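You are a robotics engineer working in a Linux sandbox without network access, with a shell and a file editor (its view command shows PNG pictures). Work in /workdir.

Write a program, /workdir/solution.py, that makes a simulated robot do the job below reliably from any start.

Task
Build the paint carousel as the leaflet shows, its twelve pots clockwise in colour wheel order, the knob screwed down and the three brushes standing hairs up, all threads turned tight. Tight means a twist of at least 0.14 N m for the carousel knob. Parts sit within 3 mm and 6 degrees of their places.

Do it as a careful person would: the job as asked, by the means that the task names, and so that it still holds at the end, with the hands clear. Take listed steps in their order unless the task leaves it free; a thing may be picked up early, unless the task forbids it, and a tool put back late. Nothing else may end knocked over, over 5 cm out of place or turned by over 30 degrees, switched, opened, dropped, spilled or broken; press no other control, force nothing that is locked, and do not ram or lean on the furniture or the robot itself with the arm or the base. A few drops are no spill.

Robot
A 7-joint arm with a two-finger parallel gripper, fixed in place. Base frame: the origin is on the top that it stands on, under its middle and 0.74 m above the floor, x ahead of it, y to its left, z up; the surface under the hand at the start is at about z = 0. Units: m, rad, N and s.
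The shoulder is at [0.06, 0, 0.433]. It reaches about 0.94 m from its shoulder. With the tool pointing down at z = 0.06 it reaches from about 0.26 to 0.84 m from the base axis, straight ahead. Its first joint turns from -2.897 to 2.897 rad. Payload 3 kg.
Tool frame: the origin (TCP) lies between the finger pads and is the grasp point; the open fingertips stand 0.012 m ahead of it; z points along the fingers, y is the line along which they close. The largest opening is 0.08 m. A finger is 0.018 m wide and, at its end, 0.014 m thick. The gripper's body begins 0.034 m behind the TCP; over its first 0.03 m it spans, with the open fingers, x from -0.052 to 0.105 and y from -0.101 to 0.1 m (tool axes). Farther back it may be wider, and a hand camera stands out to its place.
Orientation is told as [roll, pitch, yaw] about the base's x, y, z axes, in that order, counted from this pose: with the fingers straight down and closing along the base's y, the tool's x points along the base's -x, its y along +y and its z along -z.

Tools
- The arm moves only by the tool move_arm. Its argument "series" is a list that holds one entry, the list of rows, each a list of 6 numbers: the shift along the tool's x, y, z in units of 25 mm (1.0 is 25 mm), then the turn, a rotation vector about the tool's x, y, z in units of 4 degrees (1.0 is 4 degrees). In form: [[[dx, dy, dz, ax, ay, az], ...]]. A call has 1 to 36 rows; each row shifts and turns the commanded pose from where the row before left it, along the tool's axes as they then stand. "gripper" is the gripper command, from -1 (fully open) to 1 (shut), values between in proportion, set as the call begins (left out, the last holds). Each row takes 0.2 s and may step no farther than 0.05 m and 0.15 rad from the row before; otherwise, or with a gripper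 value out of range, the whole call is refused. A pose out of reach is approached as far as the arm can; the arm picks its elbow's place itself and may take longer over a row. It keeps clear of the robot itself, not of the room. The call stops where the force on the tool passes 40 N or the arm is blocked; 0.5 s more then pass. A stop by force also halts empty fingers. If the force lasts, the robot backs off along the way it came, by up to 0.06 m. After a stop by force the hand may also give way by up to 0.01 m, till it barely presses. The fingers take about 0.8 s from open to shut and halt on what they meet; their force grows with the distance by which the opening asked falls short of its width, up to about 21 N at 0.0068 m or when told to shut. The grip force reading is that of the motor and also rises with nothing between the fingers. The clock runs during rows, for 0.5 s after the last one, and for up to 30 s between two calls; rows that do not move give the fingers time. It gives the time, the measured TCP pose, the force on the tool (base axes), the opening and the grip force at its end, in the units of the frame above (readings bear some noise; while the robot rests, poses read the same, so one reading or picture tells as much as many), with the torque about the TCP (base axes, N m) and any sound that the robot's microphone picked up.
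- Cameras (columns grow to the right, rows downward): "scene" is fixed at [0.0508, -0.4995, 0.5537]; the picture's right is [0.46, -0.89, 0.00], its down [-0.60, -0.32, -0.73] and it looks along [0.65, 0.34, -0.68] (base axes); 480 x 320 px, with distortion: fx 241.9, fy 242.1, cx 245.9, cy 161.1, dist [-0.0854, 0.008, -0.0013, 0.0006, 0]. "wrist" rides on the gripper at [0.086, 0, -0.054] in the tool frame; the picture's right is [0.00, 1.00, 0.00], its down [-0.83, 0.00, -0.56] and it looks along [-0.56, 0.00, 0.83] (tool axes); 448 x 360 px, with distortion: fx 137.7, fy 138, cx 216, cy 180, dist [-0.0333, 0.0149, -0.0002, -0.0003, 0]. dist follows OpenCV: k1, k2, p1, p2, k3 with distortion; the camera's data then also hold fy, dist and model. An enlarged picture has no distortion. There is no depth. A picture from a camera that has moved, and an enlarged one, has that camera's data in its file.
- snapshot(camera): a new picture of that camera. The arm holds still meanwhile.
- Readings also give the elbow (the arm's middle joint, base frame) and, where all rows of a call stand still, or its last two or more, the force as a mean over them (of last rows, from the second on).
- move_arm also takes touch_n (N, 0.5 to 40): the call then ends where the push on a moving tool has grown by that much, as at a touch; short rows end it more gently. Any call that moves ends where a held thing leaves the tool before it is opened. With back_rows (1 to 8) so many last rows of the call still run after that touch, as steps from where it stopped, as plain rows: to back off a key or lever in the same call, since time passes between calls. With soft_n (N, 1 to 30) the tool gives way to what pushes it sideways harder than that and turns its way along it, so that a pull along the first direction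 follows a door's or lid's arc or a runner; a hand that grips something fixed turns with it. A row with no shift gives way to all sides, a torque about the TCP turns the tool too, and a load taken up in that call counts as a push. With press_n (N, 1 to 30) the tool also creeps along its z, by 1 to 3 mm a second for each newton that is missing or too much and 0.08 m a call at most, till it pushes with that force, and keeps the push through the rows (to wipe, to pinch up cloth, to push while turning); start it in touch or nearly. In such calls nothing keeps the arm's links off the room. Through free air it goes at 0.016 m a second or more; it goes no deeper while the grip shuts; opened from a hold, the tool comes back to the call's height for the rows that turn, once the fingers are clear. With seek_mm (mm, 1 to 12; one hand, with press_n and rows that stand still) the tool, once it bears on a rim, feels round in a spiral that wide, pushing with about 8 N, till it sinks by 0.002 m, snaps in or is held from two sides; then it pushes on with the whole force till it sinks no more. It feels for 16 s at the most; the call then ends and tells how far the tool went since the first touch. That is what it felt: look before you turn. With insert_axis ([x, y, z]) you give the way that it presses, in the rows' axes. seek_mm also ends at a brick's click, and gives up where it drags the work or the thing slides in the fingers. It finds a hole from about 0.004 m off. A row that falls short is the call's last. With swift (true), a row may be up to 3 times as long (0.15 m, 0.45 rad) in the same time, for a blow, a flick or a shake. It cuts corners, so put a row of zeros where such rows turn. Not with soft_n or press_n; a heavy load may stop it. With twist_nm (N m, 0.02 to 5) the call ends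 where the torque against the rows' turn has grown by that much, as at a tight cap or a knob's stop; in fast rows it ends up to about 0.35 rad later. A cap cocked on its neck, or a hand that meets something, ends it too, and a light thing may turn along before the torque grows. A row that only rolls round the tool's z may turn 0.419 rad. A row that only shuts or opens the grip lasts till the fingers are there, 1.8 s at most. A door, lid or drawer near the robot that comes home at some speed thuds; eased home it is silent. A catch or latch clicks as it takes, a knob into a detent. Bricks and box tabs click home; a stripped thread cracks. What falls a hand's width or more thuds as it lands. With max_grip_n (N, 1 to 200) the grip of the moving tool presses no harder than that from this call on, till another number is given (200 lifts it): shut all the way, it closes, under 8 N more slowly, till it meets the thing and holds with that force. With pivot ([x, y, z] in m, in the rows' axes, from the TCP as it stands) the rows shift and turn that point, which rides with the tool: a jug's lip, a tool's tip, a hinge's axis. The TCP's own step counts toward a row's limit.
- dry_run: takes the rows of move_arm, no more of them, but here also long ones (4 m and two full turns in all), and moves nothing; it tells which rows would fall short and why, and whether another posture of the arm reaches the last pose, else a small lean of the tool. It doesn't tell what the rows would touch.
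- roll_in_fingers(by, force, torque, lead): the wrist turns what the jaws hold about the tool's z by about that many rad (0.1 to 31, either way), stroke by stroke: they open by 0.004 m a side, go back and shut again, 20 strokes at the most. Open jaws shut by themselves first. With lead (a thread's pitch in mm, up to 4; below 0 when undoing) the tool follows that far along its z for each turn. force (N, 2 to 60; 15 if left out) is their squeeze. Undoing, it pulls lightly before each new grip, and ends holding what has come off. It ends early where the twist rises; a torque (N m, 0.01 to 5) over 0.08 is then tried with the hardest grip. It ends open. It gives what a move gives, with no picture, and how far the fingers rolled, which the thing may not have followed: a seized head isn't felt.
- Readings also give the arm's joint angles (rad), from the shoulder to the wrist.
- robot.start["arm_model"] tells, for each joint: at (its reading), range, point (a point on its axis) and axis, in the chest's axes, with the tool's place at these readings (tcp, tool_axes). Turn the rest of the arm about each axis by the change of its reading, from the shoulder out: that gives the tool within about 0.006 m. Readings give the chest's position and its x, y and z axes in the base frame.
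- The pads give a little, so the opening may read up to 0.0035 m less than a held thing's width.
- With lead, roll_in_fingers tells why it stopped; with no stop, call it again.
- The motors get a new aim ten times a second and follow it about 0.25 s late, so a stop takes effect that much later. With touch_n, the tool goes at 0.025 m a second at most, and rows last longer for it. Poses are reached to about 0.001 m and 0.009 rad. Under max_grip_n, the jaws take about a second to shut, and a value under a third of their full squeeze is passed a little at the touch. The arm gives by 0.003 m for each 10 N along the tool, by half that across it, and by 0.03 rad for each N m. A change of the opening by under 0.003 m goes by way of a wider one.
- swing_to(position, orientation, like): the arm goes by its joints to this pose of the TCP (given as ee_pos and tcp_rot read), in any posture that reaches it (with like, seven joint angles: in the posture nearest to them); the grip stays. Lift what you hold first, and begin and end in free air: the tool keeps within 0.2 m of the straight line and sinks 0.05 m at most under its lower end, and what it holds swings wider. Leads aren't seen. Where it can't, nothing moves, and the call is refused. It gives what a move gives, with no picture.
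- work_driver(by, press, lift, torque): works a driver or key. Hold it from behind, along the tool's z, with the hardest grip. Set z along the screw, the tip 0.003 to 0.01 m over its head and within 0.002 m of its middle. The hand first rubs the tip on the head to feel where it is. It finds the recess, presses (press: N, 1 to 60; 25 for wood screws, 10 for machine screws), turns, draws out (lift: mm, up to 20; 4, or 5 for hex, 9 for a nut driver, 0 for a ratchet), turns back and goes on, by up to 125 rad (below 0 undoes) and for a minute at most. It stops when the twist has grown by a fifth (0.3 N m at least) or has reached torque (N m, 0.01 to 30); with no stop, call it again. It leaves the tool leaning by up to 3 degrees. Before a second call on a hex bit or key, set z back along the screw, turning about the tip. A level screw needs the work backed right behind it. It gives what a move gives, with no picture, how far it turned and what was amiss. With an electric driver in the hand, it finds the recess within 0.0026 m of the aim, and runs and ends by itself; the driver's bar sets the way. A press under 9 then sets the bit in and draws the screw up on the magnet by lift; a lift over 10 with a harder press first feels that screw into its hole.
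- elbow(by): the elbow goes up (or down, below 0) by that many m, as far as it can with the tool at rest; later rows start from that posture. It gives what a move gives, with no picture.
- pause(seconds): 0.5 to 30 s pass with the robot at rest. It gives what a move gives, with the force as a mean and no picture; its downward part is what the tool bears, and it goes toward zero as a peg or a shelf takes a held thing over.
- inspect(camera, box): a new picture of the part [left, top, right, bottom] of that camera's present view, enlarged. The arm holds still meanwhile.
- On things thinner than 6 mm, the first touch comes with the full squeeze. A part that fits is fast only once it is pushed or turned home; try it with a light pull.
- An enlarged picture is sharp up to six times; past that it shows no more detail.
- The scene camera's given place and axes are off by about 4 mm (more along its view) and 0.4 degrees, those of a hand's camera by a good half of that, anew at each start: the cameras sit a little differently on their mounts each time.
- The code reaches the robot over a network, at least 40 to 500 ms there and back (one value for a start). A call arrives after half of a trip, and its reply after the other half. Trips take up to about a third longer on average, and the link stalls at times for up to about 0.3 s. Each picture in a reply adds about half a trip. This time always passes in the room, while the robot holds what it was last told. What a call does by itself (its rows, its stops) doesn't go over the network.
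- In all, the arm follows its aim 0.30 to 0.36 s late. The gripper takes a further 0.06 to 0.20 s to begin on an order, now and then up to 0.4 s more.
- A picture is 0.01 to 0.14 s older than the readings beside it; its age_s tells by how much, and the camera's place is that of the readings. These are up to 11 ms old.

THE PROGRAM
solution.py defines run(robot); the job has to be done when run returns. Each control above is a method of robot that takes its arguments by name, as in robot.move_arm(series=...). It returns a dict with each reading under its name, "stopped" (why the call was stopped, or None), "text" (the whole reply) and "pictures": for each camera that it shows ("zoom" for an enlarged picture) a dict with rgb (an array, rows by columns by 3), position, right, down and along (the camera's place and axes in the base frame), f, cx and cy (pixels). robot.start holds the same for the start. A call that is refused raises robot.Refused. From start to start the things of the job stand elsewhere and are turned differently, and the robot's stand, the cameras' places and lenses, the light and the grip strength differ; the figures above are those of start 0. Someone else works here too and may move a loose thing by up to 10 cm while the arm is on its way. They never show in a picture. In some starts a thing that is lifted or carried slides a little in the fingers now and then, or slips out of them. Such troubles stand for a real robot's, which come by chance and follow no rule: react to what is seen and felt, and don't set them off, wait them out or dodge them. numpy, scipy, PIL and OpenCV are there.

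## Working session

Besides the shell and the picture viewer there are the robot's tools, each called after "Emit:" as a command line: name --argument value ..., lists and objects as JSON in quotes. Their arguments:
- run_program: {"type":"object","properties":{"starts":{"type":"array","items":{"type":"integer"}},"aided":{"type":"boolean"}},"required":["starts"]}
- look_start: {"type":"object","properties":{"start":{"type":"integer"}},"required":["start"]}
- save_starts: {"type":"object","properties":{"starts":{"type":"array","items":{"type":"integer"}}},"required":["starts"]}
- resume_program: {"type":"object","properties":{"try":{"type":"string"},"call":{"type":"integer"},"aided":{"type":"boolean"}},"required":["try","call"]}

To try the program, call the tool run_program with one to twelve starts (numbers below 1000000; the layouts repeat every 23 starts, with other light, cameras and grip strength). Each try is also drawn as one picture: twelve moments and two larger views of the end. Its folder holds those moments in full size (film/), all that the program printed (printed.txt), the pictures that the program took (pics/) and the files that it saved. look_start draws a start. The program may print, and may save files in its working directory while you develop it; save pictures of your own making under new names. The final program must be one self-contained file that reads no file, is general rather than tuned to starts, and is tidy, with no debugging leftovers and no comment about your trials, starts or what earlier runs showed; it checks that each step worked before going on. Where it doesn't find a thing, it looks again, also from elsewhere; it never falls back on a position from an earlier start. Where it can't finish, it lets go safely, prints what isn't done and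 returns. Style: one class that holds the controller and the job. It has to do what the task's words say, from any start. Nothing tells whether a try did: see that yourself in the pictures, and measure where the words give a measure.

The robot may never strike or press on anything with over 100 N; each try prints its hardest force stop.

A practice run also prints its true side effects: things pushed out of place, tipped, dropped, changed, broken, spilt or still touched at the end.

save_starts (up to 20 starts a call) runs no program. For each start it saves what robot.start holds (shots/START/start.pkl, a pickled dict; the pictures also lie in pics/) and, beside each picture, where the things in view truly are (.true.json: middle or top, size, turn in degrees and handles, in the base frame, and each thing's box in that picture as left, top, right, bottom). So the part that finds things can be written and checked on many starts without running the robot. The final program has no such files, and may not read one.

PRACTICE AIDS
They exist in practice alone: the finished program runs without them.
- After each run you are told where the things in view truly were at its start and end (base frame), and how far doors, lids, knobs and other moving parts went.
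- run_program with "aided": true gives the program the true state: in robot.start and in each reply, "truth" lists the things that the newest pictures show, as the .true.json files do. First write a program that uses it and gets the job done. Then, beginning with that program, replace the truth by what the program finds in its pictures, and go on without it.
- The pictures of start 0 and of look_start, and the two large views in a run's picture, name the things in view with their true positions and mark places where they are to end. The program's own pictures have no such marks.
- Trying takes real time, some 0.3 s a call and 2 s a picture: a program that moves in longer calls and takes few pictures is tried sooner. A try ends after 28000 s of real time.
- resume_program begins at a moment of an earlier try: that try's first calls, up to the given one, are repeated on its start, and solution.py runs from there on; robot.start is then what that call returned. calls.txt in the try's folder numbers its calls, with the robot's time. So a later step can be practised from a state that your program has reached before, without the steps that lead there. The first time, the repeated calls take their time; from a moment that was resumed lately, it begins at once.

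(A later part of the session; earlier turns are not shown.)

```bash
cd /workdir; cat src/60_job.py
```

```text
    # ------------------------------------------------------------ handling parts

    def take(self, part, plan_taking):
        """Picks a part up in the way that plan_taking gives; False if there is none."""
        form = part.shape
        for attempt in range(5):
            plan = plan_taking()
            if plan is None:
                return False
            self.set_jaws(plan.hold.opening)
            self.travel(plan.empty[-1])
            if attempt < 2 and self.follow_moves():
                continue
            facing = part.facing
            self.measure_part(part)
            yaw = plan.pose[3] + (plan.hold.yaw is not None) * wrap(part.facing - facing)
            pose = grip_poses(form, plan.hold, part.xy, part.z, yaw)[0]
            way_in = np.array([pose, *(plan.empty + (pose - plan.pose))])
            if self.pose_gaps(way_in, plan.hold.opening, skip=[part.name]).min() > .002:
                break
        else:
            raise RuntimeError(f"the {part.name} does not keep still")
        if np.linalg.norm(self.pose - plan.empty[-1]) > .03:
            self.travel(way_in[-1])
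        self.settle(way_in[-1])
        self.go_in(way_in)
        self.settle(pose)
        self.grip(part)
        turn, origin = stance(form, part.xy, part.z, plan.hold.tilt, self.pose[3])
        self.hold = changed(plan.hold, offset=(self.tcp - origin) @ turn * [1, 0, 1],
                            lean=self.pose[4] - plan.hold.tilt, sweep=0., outline=None)
        self.held, part.state = part, "held"
        self.way_back = list(plan.full + (pose - plan.pose))
        if part.kind != "brush":
            self.learn_hold(True)
        lift = min(form.free, plan.full[0][2] - plan.pose[2])
        self.follow(self.line(self.pose, pose + [0, 0, lift, 0, 0], .006))
        self.back_out()
        return True

    def grip(self, part):
        """Shuts the jaws hard, and makes sure by their opening that they have the part."""
        opening = self.opening
        self.set_jaws(0)
        if abs(self.opening + .0007 - 2 * part.shape.grip[0]) > .003:
            part.state = "lost"
            self.set_jaws(opening)
            raise RuntimeError(f"the jaws missed the {part.name}")

    def go_in(self, corners):
        """Feels its way through these corners, from the last to the first, and notes them for the way back."""
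        self.way_back = [corners[-1]]
        for corner in corners[-2::-1]:
            if not self.feel(corner, .01) and np.linalg.norm(self.tcp - corner[:3]) > .002:
                raise RuntimeError("the hand touched something on its way in")
            self.way_back.insert(0, corner)

    def back_out(self):
        """Leaves a tight place by the corners that were noted on the way in."""
        while self.way_back:
            if self.way_back[0][2] > self.tcp[2] - .003:
                self.go(self.way_back[0])
            self.way_back.pop(0)

    def pose_for(self, xy, z, yaw):
        """The pose that has the held part's lowest point at this place."""
        return grip_poses(self.held.shape, self.hold, xy, z, yaw)[0]

    def underside(self):
        return self.tcp[2] - self.pose_for(self.tcp[:2], 0, 0)[2]

    def bring(self, plan_leaving):
        """Carries the held part over the place where it is to be left; returns the plan for that."""
        for _ in range(4):
            plan = plan_leaving(self.hold)
            if plan is None:
                raise RuntimeError(f"the hand cannot leave the {self.held.name} as it now holds it")
            self.travel(plan.full[-1])
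            if not self.measure_hold():
                break
        self.hold.tilt = plan.hold.tilt
        self.go_in(plan.full)
        return plan

    def insert(self, plan, rim, depth):
        """Lowers the held part past a rim that may catch it."""
        firm, yaw = self.held.kind in SEATS, plan.pose[3]
        hover, misses = rim + {"brush": .024, "pot": .018}.get(self.held.kind, .005), 0
        for _ in range(8):
            aim = plan.xy + .0012 * (misses > 1 and not firm) * heading(yaw + misses * np.pi / 2)
            for z in (hover + .007, hover):
                if not self.feel(self.pose_for(aim, z, yaw)) and self.underside() > hover + .009:
                    raise RuntimeError(f"something is in the way of the {self.held.name}")
            if self.measure_hold():
                continue
            self.feel(self.pose_for(aim, rim - depth - .001, yaw), .002, 4. + 2 * (misses > 0 and not firm))
            if firm and self.underside() > rim - depth + .0012 and not self.measure_hold():
                self.seek()
            if self.underside() < rim - depth + .0012:
                return
            misses += 1
        raise RuntimeError(f"the {self.held.name} does not go in")

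    def lower(self, z, seated):
        """Lowers the held part straight down to a height; if it is to be seated there, till it bears."""
        def step_to(height):
            return self.pose + np.r_[.00015 * np.array(self.reading["ft_force"][:2]), height - self.underside(), 0, 0]

        on_post, in_hole, stalls = self.held.kind in SEATS and z > .02, self.held.kind == "brush" and z > .02, 0
        for _ in range(14):
            before = self.underside()
            if before < z + .005 or self.feel(step_to(z + .004 * seated), force=6. + 3 * stalls * on_post):
                break
            if on_post and abs(self.underside() - POST.shoulder) < .005:
                self.seek()
            elif self.underside() > before - .003:
                stalls += 1
                if stalls > 1 + 2 * on_post:
                    break
        if self.underside() > z + .007:
            self.measure_hold()
        if self.underside() > z + .007:
            raise RuntimeError(f"the {self.held.name} is held up on its way down")
        for _ in range(3 * seated):
            before = self.underside()
            self.feel(step_to(z - (.005 if in_hole else .002)), .0015, 3.)
            if not z + .0008 < self.underside() < before - .0005:
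                break
        if in_hole and self.underside() < z - .0035:
            raise RuntimeError(f"the {self.held.name} has missed its hole")

    def release(self, plan, z, state):
        """Lets the held part go where it is, and leaves it."""
        part, self.held = self.held, None
        part.xy, part.z, part.tilt, part.state = plan.xy, z, 0., state
        shift = np.r_[self.tcp[:2] - plan.pose[:2], 0, self.pose[3:] - plan.pose[3:]]
        self.way_back = [corner + shift for corner in plan.empty]
        self.set_jaws(self.jaw_opening(part))
        self.follow(self.line(self.pose, self.pose + [0, 0, .012 * (len(plan.empty) == 1), 0, 0], .006))
        self.back_out()

    def put_down(self, spots):
        """Leaves the held part on the table at the first of these spots that the hand can use."""
        part = self.held
        plan = self.bring(lambda hold: self.plan_rest(part, hold, spots))
        may_lie = abs(plan.hold.tilt) > 1 or part.kind == "knob" and (part.tilt or plan.hold.tilt)
        self.lower(plan.z, plan.z < .001)
        self.release(plan, 0., "loose")
        if may_lie or not self.sits(part, part.xy, 0., .008):
            part.state = "lost"

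    def move_aside(self, part, neighbours=3):
        """Carries a part to an open place on the table, and sets it upright as far as the hand can.

        If pots hem it in, up to so many of these neighbours are carried off first.
        """
        def plan_leaving(hold):
            return self.plan_rest(part, hold, spots[:3])

        spots = self.free_spots(part, part.xy)
        if self.take(part, lambda: self.plan_move(part, UPRIGHT, plan_leaving) or self.plan_tight(part, plan_leaving)):
            self.put_down(spots)
            return
        if part.tilt and self.fetch(part, spots):
            return
        near = [pot for pot in self.pots
                if pot is not part and pot.state != "lost" and np.linalg.norm(pot.xy - part.xy) < .075]
        if not (near and neighbours):
            part.state = "lost"
            raise RuntimeError(f"the hand cannot get at the {part.name}")
        self.move_aside(min(near, key=lambda pot: np.linalg.norm(pot.xy - part.xy)), 0)
        self.move_aside(part, neighbours - 1)

    def fetch(self, part, spots):
        """Brings a lying part that allows no proper grip into the open, gripped askew; False if it cannot."""
        def plan_leaving(hold):
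            return next(filter(None, (self.plan_drop(lump, hold, xy, 0) for xy in spots)), None)

        radius, half = part.shape.radius, np.hypot(part.shape.radius, part.shape.height / 2)
        lump = changed(part, tilt=0., shape=shape([(half, 0), (half, 2 * radius)], grip=(half, radius), free=.008))
        taking = half < JAW_SPAN / 2 and self.plan_move(lump, UPRIGHT, plan_leaving)
        if not taking:
            return False
        leaving = plan_leaving(taking.hold)
        self.set_jaws(taking.hold.opening)
        self.travel(taking.empty[-1])
        self.go_in([taking.pose, *taking.empty])
        self.held, self.hold, self.way_back = lump, taking.hold, taking.full
        part.state, part.xy = "lost", None
        self.set_jaws(0)
        self.back_out()
        self.travel(leaving.full[-1])
        self.go_in(leaving.full)
        self.lower(leaving.z, True)
        part.xy, part.z = leaving.xy, 0.
        self.release(leaving, 0., "lost")
        return True

    # ------------------------------------------------------------ the job

    def make_room(self):
        """Moves away the parts that the turntable would land on, cover or hem in."""
        def in_the_way(part):
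            away = np.linalg.norm(part.xy - self.foot.xy)
            if not .14 + part.shape.face[0] < away < .25:
                return away < .25
            self.reserved = [(*self.foot.xy, .128, SEATS["turntable"], .08)]
            plan = self.plan_move(part, UPRIGHT, lambda hold: Record(cost=0))
            self.reserved = []
            return plan is None or plan.cost > 5

        for _ in range(8):
            self.measure_post()
            crowding = [part for part in self.parts.values()
                        if part.state == "loose" and part.kind not in ("turntable", "brush") and in_the_way(part)]
            if not crowding:
                return
            self.move_aside(max(crowding, key=lambda part: part.shape.face[1]))
        raise RuntimeError("there is no room for the turntable")

    def plan_turn(self, turn, lift):
        """The pot by which the hand can draw the turntable round by this angle, and the hand's poses; or None."""
        turns = np.linspace(0, turn, 12)
        mounted = [pot for pot in self.pots if pot.state == "mounted"]
        for pot in sorted(mounted, key=lambda pot: pot.xy @ self.leaflet.back):
            hold, opening = next(self.holds(pot, [0.])), self.jaw_opening(pot)
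            places = self.foot.xy + [turn_z(angle)[:2, :2] @ (pot.xy - self.foot.xy) for angle in turns]
            for _, pose in self.grips(pot, hold, pot.xy, pot.z)[:8]:
                way = grip_poses(pot.shape, hold, places, pot.z, pose[3] + turns)
                joints, reached = self.inverse(way)
                gap = min(self.pose_gaps(way, opening, skip=WHEEL).min(), self.arm_gaps(joints).min())
                if (reached.all() and gap > .008
                        and all(self.leads_up([end + lift], opening, None, WHEEL) for end in way[[0, -1]])):
                    return pot, way
        return None

    def free_pocket(self, pot):
        """Turns the turntable if a pot's pocket is hemmed in between its neighbours and the leaflet."""
        xy, lift = self.pockets[list(WHEEL).index(pot.name)], np.array([0, 0, .05, 0, 0])
        aside = np.arctan2((xy - self.foot.xy) @ self.leaflet.along, (xy - self.foot.xy) @ self.leaflet.back)
        plan = self.plan_drop(pot, next(self.holds(changed(pot, tilt=0.), [0.])), xy, POCKETS.floor)
        hemmed_in = abs(aside) < .65 and (plan is None or plan.cost > 4)
        turning = hemmed_in and self.plan_turn(np.copysign(.9, aside) - aside, lift)
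        if turning:
            other, way = turning
            self.set_jaws(self.jaw_opening(other))
            self.travel(way[0] + lift)
            self.settle(way[0] + lift)
            self.go_in([way[0], way[0] + lift])
            self.grip(other)
            self.follow(way[1:], touch_n=8.)
            self.way_back = [self.pose + lift]
            self.set_jaws(self.jaw_opening(other))
            self.back_out()
            self.measure_post()
            self.read_wheel()

    def hardest_hole(self, brush):
        """The empty hole of the block that would be hardest to fill once the others are."""
        def cost(xy):
            self.reserved = [(*other, .006, BRUSH_HOLES.floor, BRUSH_HOLES.floor + brush.shape.height)
                             for other in self.holes if other is not xy]
            plans = [self.plan_drop(brush, hold, xy, BRUSH_HOLES.floor) for hold in holds]
            self.reserved = []
            return min((plan.cost + 3 * rank for rank, plan in enumerate(plans) if plan), default=np.inf)

        holds = list(self.holds(changed(brush, tilt=0., z=brush.shape.rest), UPRIGHT[:5]))
        return max(self.holes, key=cost)

    def place_for(self, part):
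        """Measures where a part belongs: xy, the height of its underside there, and the rim that it must pass."""
        if part.kind == "pot":
            if self.pockets is None:
                self.read_wheel()
            self.free_pocket(part)
            return self.pockets[list(WHEEL).index(part.name)], POCKETS.floor, POCKETS.rim
        if part.kind == "brush":
            self.read_block()
            return self.hardest_hole(part), BRUSH_HOLES.floor, BRUSH_HOLES.rim
        if part.kind == "turntable":
            self.make_room()
        elif part.kind in ("washer", "sleeve"):
            self.measure_post()
        return self.foot.xy, SEATS[part.kind], POST.top

    def mount(self, part):
        """Puts a part in its place; one that stands or lies awkwardly is first set up in the open."""
        def plan_leaving(hold):
            if part.kind != "knob":
                return self.plan_drop(part, hold, xy, seat)
            return self.plan_drop(part, hold, xy, seat + .003) if abs(hold.lean) < .06 else None

        def plan_ahead(hold):
            plan = plan_leaving(hold)
            if plan and part.kind == "brush" and not plan_leaving(changed(hold, lean=1.12 * hold.lean)):
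                plan.cost += 4
            return plan

        xy, seat, rim = self.place_for(part)
        fallen = part.tilt > .3 and (part.kind == "knob" or part.tilt > 1 and part.shape.printed)
        if fallen or not self.take(part, lambda: self.plan_move(part, part.shape.leans, plan_ahead)):
            self.move_aside(part)
            return
        plan = self.bring(plan_leaving)
        self.insert(plan, rim, .003 if part.kind == "knob" else .0055)
        if part.kind == "knob":
            self.held, part.state, part.xy, part.z, part.tilt = None, "mounted", xy, seat, 0.
            self.set_jaws(self.jaw_opening(part))
            self.settle(np.r_[xy, self.pose[2:]])
            self.screw_down(part)
            self.tighten(part)
            return
        self.lower(plan.z, plan.z < seat + .001)
        self.release(plan, seat, "mounted")
        if part.kind == "pot":
            self.read_wheel()
        elif not self.sits(part, xy, seat):
            part.state = "lost"
        if part.state != "mounted":
            raise RuntimeError(f"the {part.name} does not sit in its place")

    def screw_down(self, knob):
        """Runs the knob down its thread from where the open jaws stand round it."""
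        for _ in range(5):
            reading = self.read(self.robot.roll_in_fingers(by=15, force=30, torque=.19, lead=POST.lead_mm))
            if reading["stopped"] or self.tcp[2] < knob.z + knob.shape.grip[1] - .003:
                return

    def tighten(self, knob):
        """Turns the knob on in small steps with the hardest grip, until the wrist feels that it is tight."""
        pose = np.r_[self.foot.xy, knob.z + knob.shape.grip[1] + .001, bearing(self.foot.xy) + .5, 0]
        self.set_jaws(self.jaw_opening(knob))
        self.back_out()
        self.way_back = [pose + [0, 0, .05, 0, 0]]
        self.travel(self.way_back[0])
        self.feel(pose)
        self.grip(knob)
        twists = [0., 0.]
        while len(twists) < 30 and self.twist < POST.tight + .06:
            twists.append(self.read(self.robot.move_arm(series=[[[0, 0, 0, 0, 0, .4]]]))["ft_torque"][2])
            self.twist = max(self.twist, np.mean(twists[-3:]))
        if self.twist < POST.tight / 2:
            self.screw_down(knob)
        self.set_jaws(self.jaw_opening(knob))
        self.back_out()
        if not self.sits(knob, knob.xy, knob.z):
            self.twist = 0.
            raise RuntimeError("the knob is not down on the block")

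    def straighten(self, brush, sways):
        """Grips a brush that leans in its hole: the jaws right it along their line, a turn of the hand across it."""
        form, top = brush.shape, brush.z + brush.shape.height
        self.reserved = [(*other.xy + sways.get(other.name, 0), form.radius, top - .05, top)
                         for other in self.brushes if other is not brush]
        plans = [self.plan_reach(brush, changed(hold, opening=hold.opening + .008), brush.xy, brush.z)
                 for hold in self.holds(brush, form.leans)]
        self.reserved = []
        plan = min(filter(None, plans), key=lambda plan: plan.cost, default=None)
        if plan is None:
            return
        ahead = heading(plan.pose[3])
        tilt = sways[brush.name] @ ahead / (form.height - BRUSH_HOLES.pivot)
        shift = np.r_[tilt * (form.grip[1] - BRUSH_HOLES.pivot) * ahead, 0, 0, 0]
        outward = shift[:2] @ (brush.xy - self.foot.xy) > 0
        way_in = np.array([plan.pose, *plan.empty]) + outward * shift
        self.set_jaws(plan.hold.opening)
        self.travel(way_in[-1])
        self.go_in(way_in)
        self.settle(way_in[0])
        self.grip(brush)
        self.held, self.hold = brush, plan.hold
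        self.settle(way_in[0] - shift - [0, 0, 0, 0, tilt])
        self.release(plan, brush.z, "mounted")

    def check_work(self):
        """Looks the finished carousel over, and stands up any brush that leans in its hole."""
        self.read_wheel()
        for attempt in range(6):
            sways = self.read_brushes()
            for brush in self.brushes:
                if brush.name not in sways and not self.sits(brush, brush.xy, brush.z):
                    brush.state = "lost"
            leaning = [name for name, sway in sways.items() if np.linalg.norm(sway) > .005]
            if self.undone() or not leaning:
                return
            self.straighten(self.parts[leaning[attempt % len(leaning)]], sways)

    def undone(self):
        """The parts whose steps are still to be done, in the leaflet's order."""
        return [part for part in self.parts.values()
                if part.state != "mounted" or part.kind == "knob" and self.twist < POST.tight + .01]

    def step(self, part):
        """Does the next thing that a part needs."""
        part.tries += 1
        if part.kind == "foot":
            self.get_bearings(part.tries)
        elif part.state == "lost":
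            part.sought = True
            self.find(part)
            part.sought = False
            if part.kind == "washer" and part.z == 0 and part.home is not None:
                self.find_peg(part)
        elif part.state == "loose":
            self.mount(part)
        else:
            self.tighten(part)

    def recover(self):
        """After a setback: backs out, frees the hand and measures the carousel afresh."""
        self.follow([self.pose + [0, 0, .002, 0, 0]])  # The first move after a slip is cut short.
        self.back_out()
        if self.held:
            self.put_down(self.free_spots(self.held, self.tcp[:2]))
        if self.foot.state == "mounted":
            self.measure_post()
        if self.parts["turntable"].state == "mounted":
            self.read_wheel()

    def let_go(self):
        """Sets down whatever is still held right where it is, and lifts the hand clear."""
        part, self.held, self.way_back = self.held, None, []
        if part:
            self.feel(np.r_[self.tcp[:2], .015, self.pose[3:]])
            part.state, part.xy = "lost", self.tcp[:2]
            self.set_jaws(self.jaw_opening(part))
        self.feel(np.r_[self.tcp[:2], max(self.tcp[2], .33), self.pose[3:]], force=10.)

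    def build(self):
        """Works through the leaflet, going back to any step that has come undone."""
        setbacks = 0
        while self.undone() and self.undone()[0].tries < MAX_TRIES and setbacks < MAX_TRIES:
            try:
                if setbacks > 2:
                    self.let_go()
                if setbacks:
                    self.recover()
                setbacks, undone = 0, self.undone()
                self.step(next((part for part in undone if part.state == "lost" and not part.sought), undone[0]))
                if not self.undone():
                    self.check_work()
            except Exception as error:
                print(f"Setback: {error}")
                setbacks += 1
        self.let_go()
        names = ", ".join(part.name for part in self.undone())
        print(f"Not done: {names}." if names else f"The carousel is built; the knob took {self.twist:.2f} N m.")


def run(robot):
    CarouselBuilder(robot).build()
```

```bash
cd /workdir; cat src/40_measure.py | head -270
```

```text
    # ------------------------------------------------------------ measuring

    def snap(self, points=None, margin=0.):
        """A wrist picture, enlarged about these points and a margin round them, or of the whole view."""
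        size, optics = np.array([448, 360]), self.optics
        low, half = np.zeros(2), size / 2
        if points is not None:
            local = ((np.atleast_2d(points) - self.tcp) @ self.axes - CAMERA) @ CAMERA_AXES.T
            depth = np.maximum(local[:, 2:], .02)
            pixels = local[:, :2] / depth * optics["f"] + [optics["cx"], optics["cy"]]
            room = margin * np.linalg.norm(local, axis=1, keepdims=True) / depth**2 * optics["f"]
            first, last = np.clip((pixels - room).min(0), 0, size), np.clip((pixels + room).max(0), 0, size)
            half = size / 2 * np.clip(((last - first) / size).max(), 1 / 6, 1)
            low = np.clip((first + last) / 2 - half, 0, size - 2 * half)
        box = [int(round(edge)) for edge in (*low, *(low + 2 * half))]
        return self.make_view(self.robot.inspect(camera="wrist", box=box)["pictures"]["zoom"])

    def edges(self, view, points, tangents, reach, lens=None):
        """The strongest edge across the outline near each point: pixels, normals, weights."""
        pixels = self.project(view, points, lens)
        along = self.project(view, points + 1e-4 * tangents, lens) - pixels
        along /= np.linalg.norm(along, axis=1, keepdims=True) + 1e-12
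        normals = np.c_[along[:, 1], -along[:, 0]]
        steps = np.arange(-reach - 1, reach + 1.01, .5)
        profile = 0
        for shift in (-1, 0, 1):
            where = np.float32(pixels[:, None] + shift * along[:, None] + steps[:, None] * normals[:, None])
            profile += cv2.remap(view.rgb, where[..., 0], where[..., 1], cv2.INTER_LINEAR,
                                 borderMode=cv2.BORDER_REPLICATE) / 3
        slope = np.linalg.norm(profile[:, 2:] - profile[:, :-2], axis=2) / (profile[:, 1:-1].mean(2) + 60)
        steps, rows = steps[1:-1], np.arange(len(points))
        best = 1 + np.argmax((slope * np.exp(-.5 * (steps / reach)**2))[:, 1:-1], 1)
        before, peak, after = (slope[rows, best + k] for k in (-1, 0, 1))
        summit = .5 * (before - after) / np.minimum(before - 2 * peak + after, -1e-9)
        offsets = steps[best] + .5 * np.clip(summit, -1, 1)
        index = np.int32(np.clip(pixels.round(), 0, np.array(view.clear.shape[::-1]) - 1))
        visible = view.clear[index[:, 1], index[:, 0]] > 0
        weights = visible * (peak >= before) * (peak >= after) * np.minimum(peak / .05, 1)
        return Record(pixels=pixels + offsets[:, None] * normals, normals=normals, weights=weights,
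                      offsets=offsets, visible=visible)

    def edge_score(self, view, points, tangents, width):
        """How strongly the picture changes across each of many outlines, 0 to 1."""
        pixels = self.project(view, points)
        along = self.project(view, points + 1e-4 * tangents) - pixels
        across = along[..., ::-1] * [1, -1] / (np.linalg.norm(along, axis=-1, keepdims=True) + 1e-12)
        width = max(1., width * view.f / np.linalg.norm(points.mean((0, 1)) - view.position))
        rgb = cv2.GaussianBlur(view.rgb, (0, 0), width / 2)
        left, right = (cv2.remap(rgb, np.float32(pixels + side * across), None, cv2.INTER_LINEAR,
                                 borderMode=cv2.BORDER_REPLICATE) for side in (-width, width))
        slope = np.linalg.norm(left - right, axis=-1) / ((left + right).mean(-1) / 2 + 60)
        visible = cv2.remap(view.clear, np.float32(pixels), None, cv2.INTER_NEAREST)
        return (np.tanh(slope / .25) * visible).sum(-1) / np.maximum(visible.sum(-1), .6 * points.shape[1])

    def fit(self, views, outlines, place, guess, reaches=(.002, .001, .0005), spread=None, free_lens=False):
        """Moves an outline onto the edges in the views.

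        place(x) gives the outline's turn and shift for the unknowns x; with free_lens the last
        six of them are the camera's offset.  spread holds them near the guess.  Returns x and
        the share of the visible outline that lies on an edge.
        """
        x = guess = np.array(guess, float)

        def lens(x):
            return x[-6:] if free_lens else self.lens

        def posed(x):
            turn, shift = place(x)
            return [(points @ turn.T + shift, tangents @ turn.T) for points, tangents in outlines]

        def find(x, reach):
            return [self.edges(view, points, tangents, max(2., round(reach * scale)), lens(x))
                    for view, (points, tangents), scale in zip(views, posed(x), scales)]

        def misses(x):
            rows = [((self.project(view, points, lens(x)) - edge.pixels) * edge.normals).sum(1) * edge.weights
                    for view, (points, _), edge in zip(views, posed(x), found)]
            return np.concatenate(rows + ([] if spread is None else [(x - guess) / spread]))

        scales = [view.f / np.linalg.norm(points.mean(0) - view.position)
                  for view, (points, _) in zip(views, posed(x))]
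        for reach in reaches:
            found = find(x, reach)
            x = least_squares(misses, x, loss="cauchy", x_scale=1e-3, max_nfev=12,
                              f_scale=max(.6, reach * np.mean(scales) / 4)).x
        support = [np.sum(edge.weights * (np.abs(edge.offsets) < max(1.2, .0005 * scale)))
                   / max(edge.visible.sum(), 20) for edge, scale in zip(find(x, .001), scales)]
        return x, min(support)

    def colour_share(self, view, part, turn, shifts):
        """For each shift of a part, how much of its upper side shows the part's colour there."""
        form, up, colour = part.shape, turn[2], part.colour
        if abs(up[2]) > (.99 if part.kind == "brush" else .7):
            patch = np.vstack([circle([0, 0, form.face[1] * (up[2] > 0)], form.face[0] * share,
                                      np.arange(count) * 2 * np.pi / count) for share, count in ((.5, 8), (.8, 16))])
        else:
            length, colour = (HANDLE.length, HANDLE.colour) if part.kind == "brush" else (form.height, colour)
            patch = np.vstack([circle([0, 0, z], form.grip[0], np.arctan2(up[1], up[0]) + np.array([-.5, 0, .5]))
                               for z in length * np.array([.06, .12, .3, .5, .7, .78, .86, .94])])
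        pixels = np.float32(self.project(view, shifts[:, None] + patch @ turn.T))
        match = colour_match(cv2.cvtColor(view.rgb, cv2.COLOR_RGB2HSV), colour)
        match, visible = (cv2.remap(layer, pixels, None, cv2.INTER_NEAREST) for layer in (match, view.clear))
        return (match * visible).sum(1) / np.maximum(visible.sum(1), 10)

    def outline_in(self, view, part):
        """A part's outline in a view, in its own frame; of a standing brush, the upper end alone."""
        turn, shift = part_frame(part)
        points, tangents = outline(part.shape, (self.eye(view)[0] - shift) @ turn)
        shown = points[:, 2] >= (.08 if part.kind == "brush" and not part.tilt else -1)
        return points[shown], tangents[shown]

    def slide_onto(self, views, part, window):
        """The part, shifted within a window to where edges and colour fit it best, with that score."""
        turn, shift = part_frame(part)
        steps = np.mgrid[-window:window:21j, -window:window:21j, :1].reshape(3, -1).T
        scores = 1
        for view in views:
            points, tangents = self.outline_in(view, part)
            colour = self.colour_share(view, part, turn, shift + steps)
            scores *= (colour > .3) * np.minimum(colour, .8) * self.edge_score(
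                view, points @ turn.T + (shift + steps)[:, None], tangents @ turn.T, window / 10)
        return changed(part, xy=part.xy + steps[np.argmax(scores), :2], score=scores.max())

    def fit_part(self, views, part, reach, free):
        """The part as it best meets the edges, with its support; unless free, height and tilt are kept."""
        form, (turn, shift) = part.shape, part_frame(part)
        half = np.array([0, 0, form.height / 2])

        def place(x):
            turned = Rotation.from_rotvec(x[3:]).as_matrix() @ turn
            return turned, shift + turn @ half + x[:3] - turned @ half

        spread = [1, 1, .001, .03, .03, .03] if free else [1, 1, 1e-7, 1e-6, 1e-6, .05 if part.tilt else 1e-6]
        x, support = self.fit(views, [self.outline_in(view, part) for view in views], place, np.zeros(6),
                              (reach,) * (1 + 2 * free) + (.001, .0005), spread)
        turned, moved = place(x)
        found = changed(part, xy=part.xy + x[:2], facing=np.arctan2(turned[1, 2], turned[0, 2]), score=support)
        if free:
            tilt = np.arccos(turned[2, 2].clip(-1, 1))
            z = moved[2] - stance(form, found.xy, 0, tilt)[1][2]
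            square = round(tilt / (np.pi / 2)) * np.pi / 2
            found.tilt = square if abs(tilt - square) * max(form.radius, form.height / 2) < .002 else tilt
            found.z = part.z if z < part.z + .003 else z
        return found

    def locate(self, views, guesses, window=.012, free=False):
        """The best of some guesses at how a part stands or lies, made exact; None if none shows."""
        guesses = sorted((self.slide_onto(views, guess, window) for guess in guesses), key=lambda guess: -guess.score)
        found = [self.fit_part(views, guess, max(window / 8, .0015), free) for guess in guesses[:6] if guess.score > 0]
        return max((part for part in found if part.score > .35), key=lambda part: part.score, default=None)

    @staticmethod
    def adopt(part, found):
        """Takes a measured place as the part's own."""
        part.xy, part.z, part.tilt, part.facing, part.state = found.xy, found.z, found.tilt, found.facing, "loose"
        if part.z == part.shape.rest > 0 and not part.tilt:
            part.home = part.xy

    def sharpen(self, views, part, window=.012):
        """The part as measured in the view that shows it best; None if it does not show there."""
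        def quality(view):
            point = np.r_[part.xy, part.z + part.shape.face[1]]
            column, row = np.int32(self.project(view, point))
            shown = 0 <= row < len(view.clear) and 0 <= column < view.clear.shape[1] and view.clear[row, column]
            return shown * view.f / np.linalg.norm(point - view.position)**3

        return self.locate([max(views, key=quality)], [part], window)

    def calibrate(self, least):
        """Finds the camera's offset on its mount from views all round the brush block, with at least this support."""
        block, views, places = self.parts["block"], [], []
        for k, turn in enumerate(np.linspace(-1.5, 3.2, 6)):
            lean, height, back = (.35, .17, 0) if k % 2 else (0, .27, .1)
            try:
                self.look_down(block.xy, height, lean, back, turn)
            except RuntimeError:
                continue
            view = self.snap(np.r_[block.xy, .04], .05)
            found = self.find_parts([view], [block], (block.xy - .07, block.xy + .07))
            if found:
                views.append(view)
                places.append(found["block"])
        if len(views) < 4:
            raise RuntimeError("the brush block was not seen from enough sides")
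        rim = ring_outline([[0, 0, block.shape.height]], block.shape.radius)
        x, support = self.fit(views, [rim] * len(views), lambda x: (np.eye(3), np.r_[x[:2], 0]),
                              np.r_[np.mean(places, 0), self.lens],
                              (.012, .008, .005, .003, .002, .001, .0005, .0005),
                              np.r_[1, 1, [.004] * 3, .006, .006, 1e-5], free_lens=True)
        if support < least:
            raise RuntimeError("the views of the brush block disagree")
        block.xy, self.lens = x[:2], x[2:]

    def fit_leaflet(self, views):
        """Fits the leaflet's lower and side edges exactly."""
        sheet = self.leaflet
        along, up = np.r_[sheet.along, 0], np.r_[LEAFLET.run * sheet.back, LEAFLET.top]
        steps = np.linspace(.04, .96, 40)[:, None]
        shown = joined(((steps - .5) * LEAFLET.width * along, np.tile(along, (40, 1))),
                       *[(side * LEAFLET.width * along + steps * up, np.tile(up, (40, 1))) for side in (-.5, .5)])

        def place(x):
            return turn_z(x[2]), np.r_[sheet.middle + x[0] * sheet.back + x[1] * sheet.along, 0]

        views = sorted(views, key=lambda view: np.linalg.norm(view.position[:2] - sheet.middle))[:12]
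        starts = np.mgrid[-.012:.0121:.004, -.06:.0601:.004, :1].reshape(3, -1).T
        points = shown[0] + np.array([place(x)[1] for x in starts])[:, None]
        best = starts[np.argmax(sum(self.edge_score(view, points, shown[1], .004) for view in views))]
        x, _ = self.fit(views, [shown] * len(views), place, best, (.008, .005, .003, .002), (.01, .01, .02))
        turn, shift = place(x)
        self.leaflet = Record(middle=shift[:2], back=turn[:2, :2] @ sheet.back, along=turn[:2, :2] @ sheet.along,
                              half=LEAFLET.width / 2 + .001)

    def follow_moves(self):
        """Looks round, and goes after any standing part that seems moved; True if the hand did go."""
        view = self.snap()
        self.hide_tall(view)
        middle, went = view.position[:2], False
        near = [part for part in self.standing() if np.linalg.norm(part.xy - middle) < .4 and part.z < .02]
        for name, xy in self.find_parts([view], near, (middle - .3, middle + .3), .6).items():
            part = self.parts[name]
            if (.015 < np.linalg.norm(xy - part.xy) < .15
                    and self.colour_share(view, part, np.eye(3), np.r_[part.xy, part.z][None]) < .3):
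                self.look_down(xy, .3)
                close = self.snap(np.c_[[xy, part.xy], [part.z] * 2], part.shape.radius + .04)
                self.hide_tall(close)
                self.adopt(part, self.locate([close], [changed(part, xy=xy), part], .024) or part)
                went = True
        return went

    def hide_fixtures(self, view):
        """Hides the arm's stand and, once it is bare, the washer's peg in a view."""
        self.hide(view, box_skin(STAND.low, STAND.high, .03))
        washer = self.parts["washer"]
        if washer.state == "mounted" and washer.home is not None:
            self.hide(view, ring_outline([[*washer.home, z] for z in (0, PEG.top)], PEG.radius)[0])

    def hide_brushes(self, view):
        """Hides the brushes that stand in the block."""
        for brush in self.brushes:
            if brush.state == "mounted":
                self.hide_part(view, brush)

    def hide_tall(self, view):
        """Hides the fixtures, the held part and the growing carousel in a view."""
        self.hide_fixtures(view)
        if self.held:
            self.hide(view, self.load() @ self.axes.T + self.tcp, .002)
        for part in self.parts.values():
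            if part.state == "mounted":
                self.hide_part(view, part)

    def hide_part(self, view, part, above=-1.):
        """Hides those pieces of a part that reach above a height."""
        turn, shift = part_frame(part)
        for radius, z0, z1 in part.shape.solids:
            points = ring_outline([[0, 0, z0], [0, 0, z1]], radius + .002)[0] @ turn.T + shift
            if points[:, 2].max() > above:
                self.hide(view, points)

    def hide_others(self, view, part):
        """Hides all that is known, bar one part and the broad discs that it may lie on."""
        sheet = self.leaflet
        self.hide_fixtures(view)
        self.hide(view, np.array([[*sheet.middle + side * sheet.half * sheet.along + up * LEAFLET.run * sheet.back,
                                   up * LEAFLET.top] for side in (-1, 1) for up in (0, 1)]))
        for other in self.parts.values():
            if other.state in ("loose", "mounted") and other is not part:
                self.hide_part(view, other, {"foot": .03, "turntable": other.z + .02}.get(other.kind, -1.))
```

```bash
cd /workdir; cat src/40_measure.py | tail -n +271
```

```text
    def measure_post(self):
        """Finds the post from above, and what now lies around it; searches wider if it has been moved."""
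        foot = self.foot
        self.look_down(foot.xy, .3)
        if self.follow_moves():
            self.look_down(foot.xy, .3)
        xy = self.sight_post(foot.xy)
        for base in [self.parts[name] for name in ("block", "turntable", "foot")]:
            if xy is None and base.state == "mounted":
                found = self.find_parts([self.snap(np.r_[foot.xy, 0], .24)], [base], (foot.xy - .27, foot.xy + .27))
                if found:
                    self.look_down(found[base.name], .3)
                    xy = self.sight_post(found[base.name])
        if xy is None:
            raise RuntimeError("the post does not show")
        shift = xy - foot.xy
        for part in self.parts.values():
            if part.state == "mounted":
                part.xy = part.xy + shift

    def sight_post(self, near):
        """The post's exact place near a guess, by its tip or by the block on it; None if it is not there."""
        block = self.parts["block"]
        marks = [(block.shape.radius, BRUSH_HOLES.rim)] if block.state == "mounted" else self.foot.shape.marks
        view = self.snap(np.r_[near, POST.top], marks[-1][0] + .016)
        points, tangents = joined(*[ring_outline([[0, 0, z]], radius) for radius, z in marks])
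        shifts = np.mgrid[-.014:.014:.0005, -.014:.014:.0005, :1].reshape(3, -1).T + np.r_[near, 0]
        rough = shifts[np.argmax(self.edge_score(view, points + shifts[:, None], tangents, .0005))]
        xy, support = self.fit([view], [(points, tangents)], lambda x: (np.eye(3), np.r_[x, 0]), rough[:2],
                               (.0005, .0005))
        return xy if support > .5 else None

    def measure_part(self, part):
        """Measures a part afresh: from where the hand waits over it or, failing that, from above."""
        turn, shift = part_frame(part)
        points = skin(part.shape) @ turn.T + shift
        points = points[points[:, 2] > points[:, 2].max() - .07]
        for from_above, least in ((False, .52), (True, 0)):
            if from_above:
                self.look_down(part.xy, points[:, 2].max() + .17, .2, .06)
            view = self.snap(points, .016)
            view.range = np.linalg.norm(points - view.position, axis=1).max()
            if part.z < .02:
                self.hide_tall(view)
            found = self.locate([view], [part])
            if found and found.score > least:
                again = self.locate([view], [found])
                self.adopt(part, again if again and again.score > found.score - .05 else found)
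                return
        part.state = "lost"
        raise RuntimeError(f"the {part.name} is not where it was")

    def view_held(self):
        """An enlarged picture of the held part, and a rule that gives its turn and shift for a hold."""
        part = self.held
        core = np.linalg.norm(skin(part.shape)[:, :2], axis=1) < .05
        view = self.snap(self.load()[core] @ self.axes.T + self.tcp, .014 if part.kind == "brush" else .009)
        tool = view.axes.T @ CAMERA_AXES
        tcp, tool = view.position - tool @ CAMERA, self.axes

        def place(x):
            turn = tool @ tool_axes(0., x[3]).T
            return turn, tcp - turn @ x[:3]

        return view, place

    def learn_hold(self, resting):
        """Finds where a freshly gripped part is in the hand, and where exactly its edges show.

        If it does not show well where it still rests, that is left for later.
        """
        view, place = self.view_held()
        hold, (eye, axes) = self.hold, self.eye(view)
        x = np.r_[hold.offset, hold.lean]
        for _ in range(1 if resting else 2):
            turn, shift = place(x)
            points, tangents = outline(self.held.shape, (eye - shift) @ turn)
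            x, support = self.search_hold(view, place, (points, tangents), x, resting)
        if resting and support < .45:
            return
        if support < .3:
            raise RuntimeError(f"the {self.held.name} does not sit properly in the hand")
        turn, shift = place(x)
        points = points @ turn.T + shift
        depth = (points - eye) @ axes[2] / view.f
        edge = self.edges(view, points, tangents @ turn.T, max(2., round(.0006 / depth.mean())))
        points += (edge.offsets * depth)[:, None] * edge.normals @ axes[:2]
        self.hold = changed(hold, offset=x[:3], lean=x[3],
                            outline=(((points - shift) @ turn)[edge.weights > .5], tangents[edge.weights > .5]))

    def search_hold(self, view, place, shown, start, resting=False):
        """The offset and lean, near a start, at which the held part's outline meets its edges; and the support.

        While the part still rests on something, its height and tilt are known; once lifted, it tends to sink.
        """
        def doubt(change):
            return np.abs(change) @ [4, 60, 4, .2] + 40 * np.maximum(-change[..., 2], 0) * (not resting)

        if resting:
            level = np.array([np.cos(self.hold.tilt), 0, np.sin(self.hold.tilt), 0])
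            changes, spread = np.outer(np.arange(-.004, .0041, .0005), level), np.abs(level) / 1e3 + [0, .0003, 0, 0]
        else:
            tilt = .4 * (self.held.kind in ("pot", "turntable"))
            changes = np.mgrid[-.009:.0121:.001, :1, -.006:.0121:.002, -tilt:tilt + .001:.08].reshape(4, -1).T
            spread = np.array([.003, .0003, .001, .01 if tilt else 1e-4])
        turns, shifts = map(np.array, zip(*map(place, start + changes)))
        turns = turns.transpose(0, 2, 1)
        scores = self.edge_score(view, shown[0] @ turns + shifts[:, None], shown[1] @ turns, .0007) - doubt(changes)
        fits = [self.fit([view], [shown], place, start + change, (.001, .0005, .0005), spread + 1e-6)
                for change in changes[np.argsort(-scores)[:5]]]
        return max(fits, key=lambda fit: fit[1] - 2 * doubt(fit[0] - start))

    def measure_hold(self):
        """Measures how the held part now sits between the fingers; True if it has slid."""
        if self.held.kind == "brush":
            return self.measure_brush()
        if self.hold.outline is None:
            self.learn_hold(False)
            return True
        view, place = self.view_held()
        start = np.r_[self.hold.offset, self.hold.lean]
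        x, support = self.fit([view], [self.hold.outline], place, start, (.0005,), (1, 1, 1e-7, 1e-6))
        if support > .7 and np.linalg.norm(x - start) < .0005:
            return False
        x, support = self.search_hold(view, place, self.hold.outline, start)
        if support < .4:
            raise RuntimeError(f"the {self.held.name} does not sit properly in the hand")
        self.hold = changed(self.hold, offset=x[:3], lean=x[3])
        return np.linalg.norm((x - start) * [1, 1, 1, self.held.shape.height / 2]) > .0007

    def measure_brush(self):
        """As measure_hold, for a brush: the end of its blue handle tells the slide, its lower tip the lean."""
        view, place = self.view_held()
        x = np.r_[self.hold.offset, self.hold.lean]
        turn, shift = place(x)
        eye = (self.eye(view)[0] - shift) @ turn
        points, tangents = outline(self.held.shape, eye)
        tip, plain = points[:, 2] < .005, changed(view, clear=np.ones_like(view.clear))
        self.hide_brushes(plain)
        slides = np.arange(-.008, .016, .0002)
        line = [self.held.shape.grip[0] * np.sign(eye[0]), 0, HANDLE.length] - np.outer(slides, [0, 0, 1])
        pixels = np.float32(self.project(view, line @ turn.T + shift))[None]
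        blue = colour_match(cv2.cvtColor(cv2.remap(view.rgb, pixels, None, cv2.INTER_LINEAR), cv2.COLOR_RGB2HSV),
                            HANDLE.colour)[0]
        end = np.argmin(np.cumsum(blue - .5))
        if 8 < end < len(slides) - 8 and cv2.remap(plain.clear, pixels, None, cv2.INTER_NEAREST).all():
            x[2] += slides[end]
        if tip.sum() > 2 and place(x)[1][2] > SEATS["knob"] + SHAPES["knob"].height:
            leans = np.arange(-.09, .091, .003)
            turns, shifts = map(np.array, zip(*[place(x + [0, 0, 0, lean]) for lean in leans]))
            turns = turns.transpose(0, 2, 1)
            scores = self.edge_score(view, points[tip] @ turns + shifts[:, None], tangents[tip] @ turns, .0005)
            rough = x + [0, 0, 0, leans[np.argmax(scores - 2 * np.abs(leans))]]
            exact, support = self.fit([view], [(points[tip], tangents[tip])], place, rough, (.001,),
                                      (1e-6, .001, 1e-6, .05))
            x[3] = exact[3] if support > .5 else x[3]
        self.hold = changed(self.hold, offset=x[:3], lean=x[3])
        return np.linalg.norm(place(x)[1] - shift) > .0015

    def fit_turned(self, view, shown, period):
        """The turn about the post at which an outline centred on it best meets the edges."""
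        angles = np.arange(0, period, .0005 / np.linalg.norm(shown[0][:, :2], axis=1).mean())
        turns = np.array([turn_z(angle).T for angle in angles])
        return angles[np.argmax(self.edge_score(view, shown[0] @ turns + np.r_[self.foot.xy, 0],
                                                shown[1] @ turns, .0012))]

    def read_wheel(self):
        """Looks down on the turntable: finds its pockets, and which pots sit in theirs."""
        self.look_down(self.foot.xy, .43 if any(brush.state == "mounted" for brush in self.brushes) else .3)
        view = self.snap(np.r_[self.foot.xy, .06], .135)
        self.hide_brushes(view)
        top, steps = POCKETS.floor + .046, -np.arange(12) * np.pi / 6
        chart = self.chart([view], top, self.foot.xy - .14, self.foot.xy + .14, .001)
        angles = np.radians(np.arange(360))
        cells = np.int32((.14 + POCKETS.ring * heading(angles)) / .001)
        shows = np.array([disc_response(colour_match(chart.hsv, pot.colour), .017, .001)[cells[:, 1], cells[:, 0]]
                          for pot in self.pots])
        mounted = np.array([pot.state == "mounted" for pot in self.pots])
        if mounted.any():
            total = sum(np.roll(shows[k], 30 * k) for k in np.flatnonzero(mounted))
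            angle = angles[np.argmax(total)]
        else:
            pockets = ring_outline(circle([0, 0, POCKETS.rim], POCKETS.ring, steps), POCKETS.radius)
            angle = self.fit_turned(view, pockets, np.pi / 6) + steps
            angle = angle[np.argmax(heading(angle + .3) @ self.leaflet.back)]
        own = np.int32(np.degrees(angle + steps).round()) % 360
        hidden = cv2.blur(np.float32(chart.seen), (30, 30))[cells[own, 1], cells[own, 0]] < .7
        seated = mounted & (hidden | (shows[np.arange(12), own] > .3))
        centres = circle([0, 0, 0], POCKETS.ring, steps)
        shown = joined(*[ring_outline([centre + [0, 0, top if full else POCKETS.rim]],
                                      .0165 if full else POCKETS.radius) for centre, full in zip(centres, seated)])
        x, support = self.fit([view], [shown], lambda x: (turn_z(x[2]), np.r_[x[:2], 0]),
                              np.r_[self.foot.xy, angle], (.003, .002, .001, .001))
        if support < .3 or np.linalg.norm(x[:2] - self.foot.xy) > .004:
            raise RuntimeError("the turntable's pockets do not show")
        self.pockets = x[:2] + POCKETS.ring * heading(x[2] + steps)
        for k in np.flatnonzero(mounted):
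            self.pots[k].xy, self.pots[k].state = self.pockets[k], "mounted" if seated[k] else "lost"

    def read_block(self):
        """Looks down on the mounted block and finds its empty brush holes."""
        self.look_down(self.foot.xy, .3)
        view = self.snap(np.r_[self.foot.xy, BRUSH_HOLES.rim], .04)
        self.hide_brushes(view)
        steps = np.arange(3) * 2 * np.pi / 3
        holes = ring_outline(circle([0, 0, BRUSH_HOLES.rim], BRUSH_HOLES.ring, steps), BRUSH_HOLES.radius)
        angle = self.fit_turned(view, holes, 2 * np.pi / 3)
        shown = joined(holes, ring_outline([[0, 0, BRUSH_HOLES.rim]], SHAPES["block"].radius))
        x, support = self.fit([view], [shown], lambda x: (turn_z(x[2]), np.r_[x[:2], 0]),
                              np.r_[self.foot.xy, angle])
        if support < .4 or np.linalg.norm(x[:2] - self.foot.xy) > .003:
            raise RuntimeError("the block's holes do not show")
        filled = [brush.xy for brush in self.brushes if brush.state == "mounted"]
        self.holes = [xy for xy in x[:2] + BRUSH_HOLES.ring * heading(x[2] + steps)
                      if all(np.linalg.norm(xy - other) > .015 for other in filled)]

    def read_brushes(self):
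        """Looks down on the mounted brushes: {name: how far its top is off its hole} of those that show."""
        radius, top = SHAPES["brush"].face
        self.look_down(self.foot.xy, .43)
        view = self.snap(np.r_[self.foot.xy, BRUSH_HOLES.floor + top], .04)
        points, tangents = ring_outline([[0, 0, top]], radius)
        steps, sways = np.mgrid[-.012:.0121:.0005, -.012:.0121:.0005, :1].reshape(3, -1).T, {}
        for brush in self.brushes:
            shifts = steps + np.r_[brush.xy, brush.z]
            scores = (self.edge_score(view, points + shifts[:, None], tangents, .0006)
                      * self.colour_share(view, brush, np.eye(3), shifts))
            if scores.max() > .2:
                sways[brush.name] = steps[np.argmax(scores), :2]
        return sways
```

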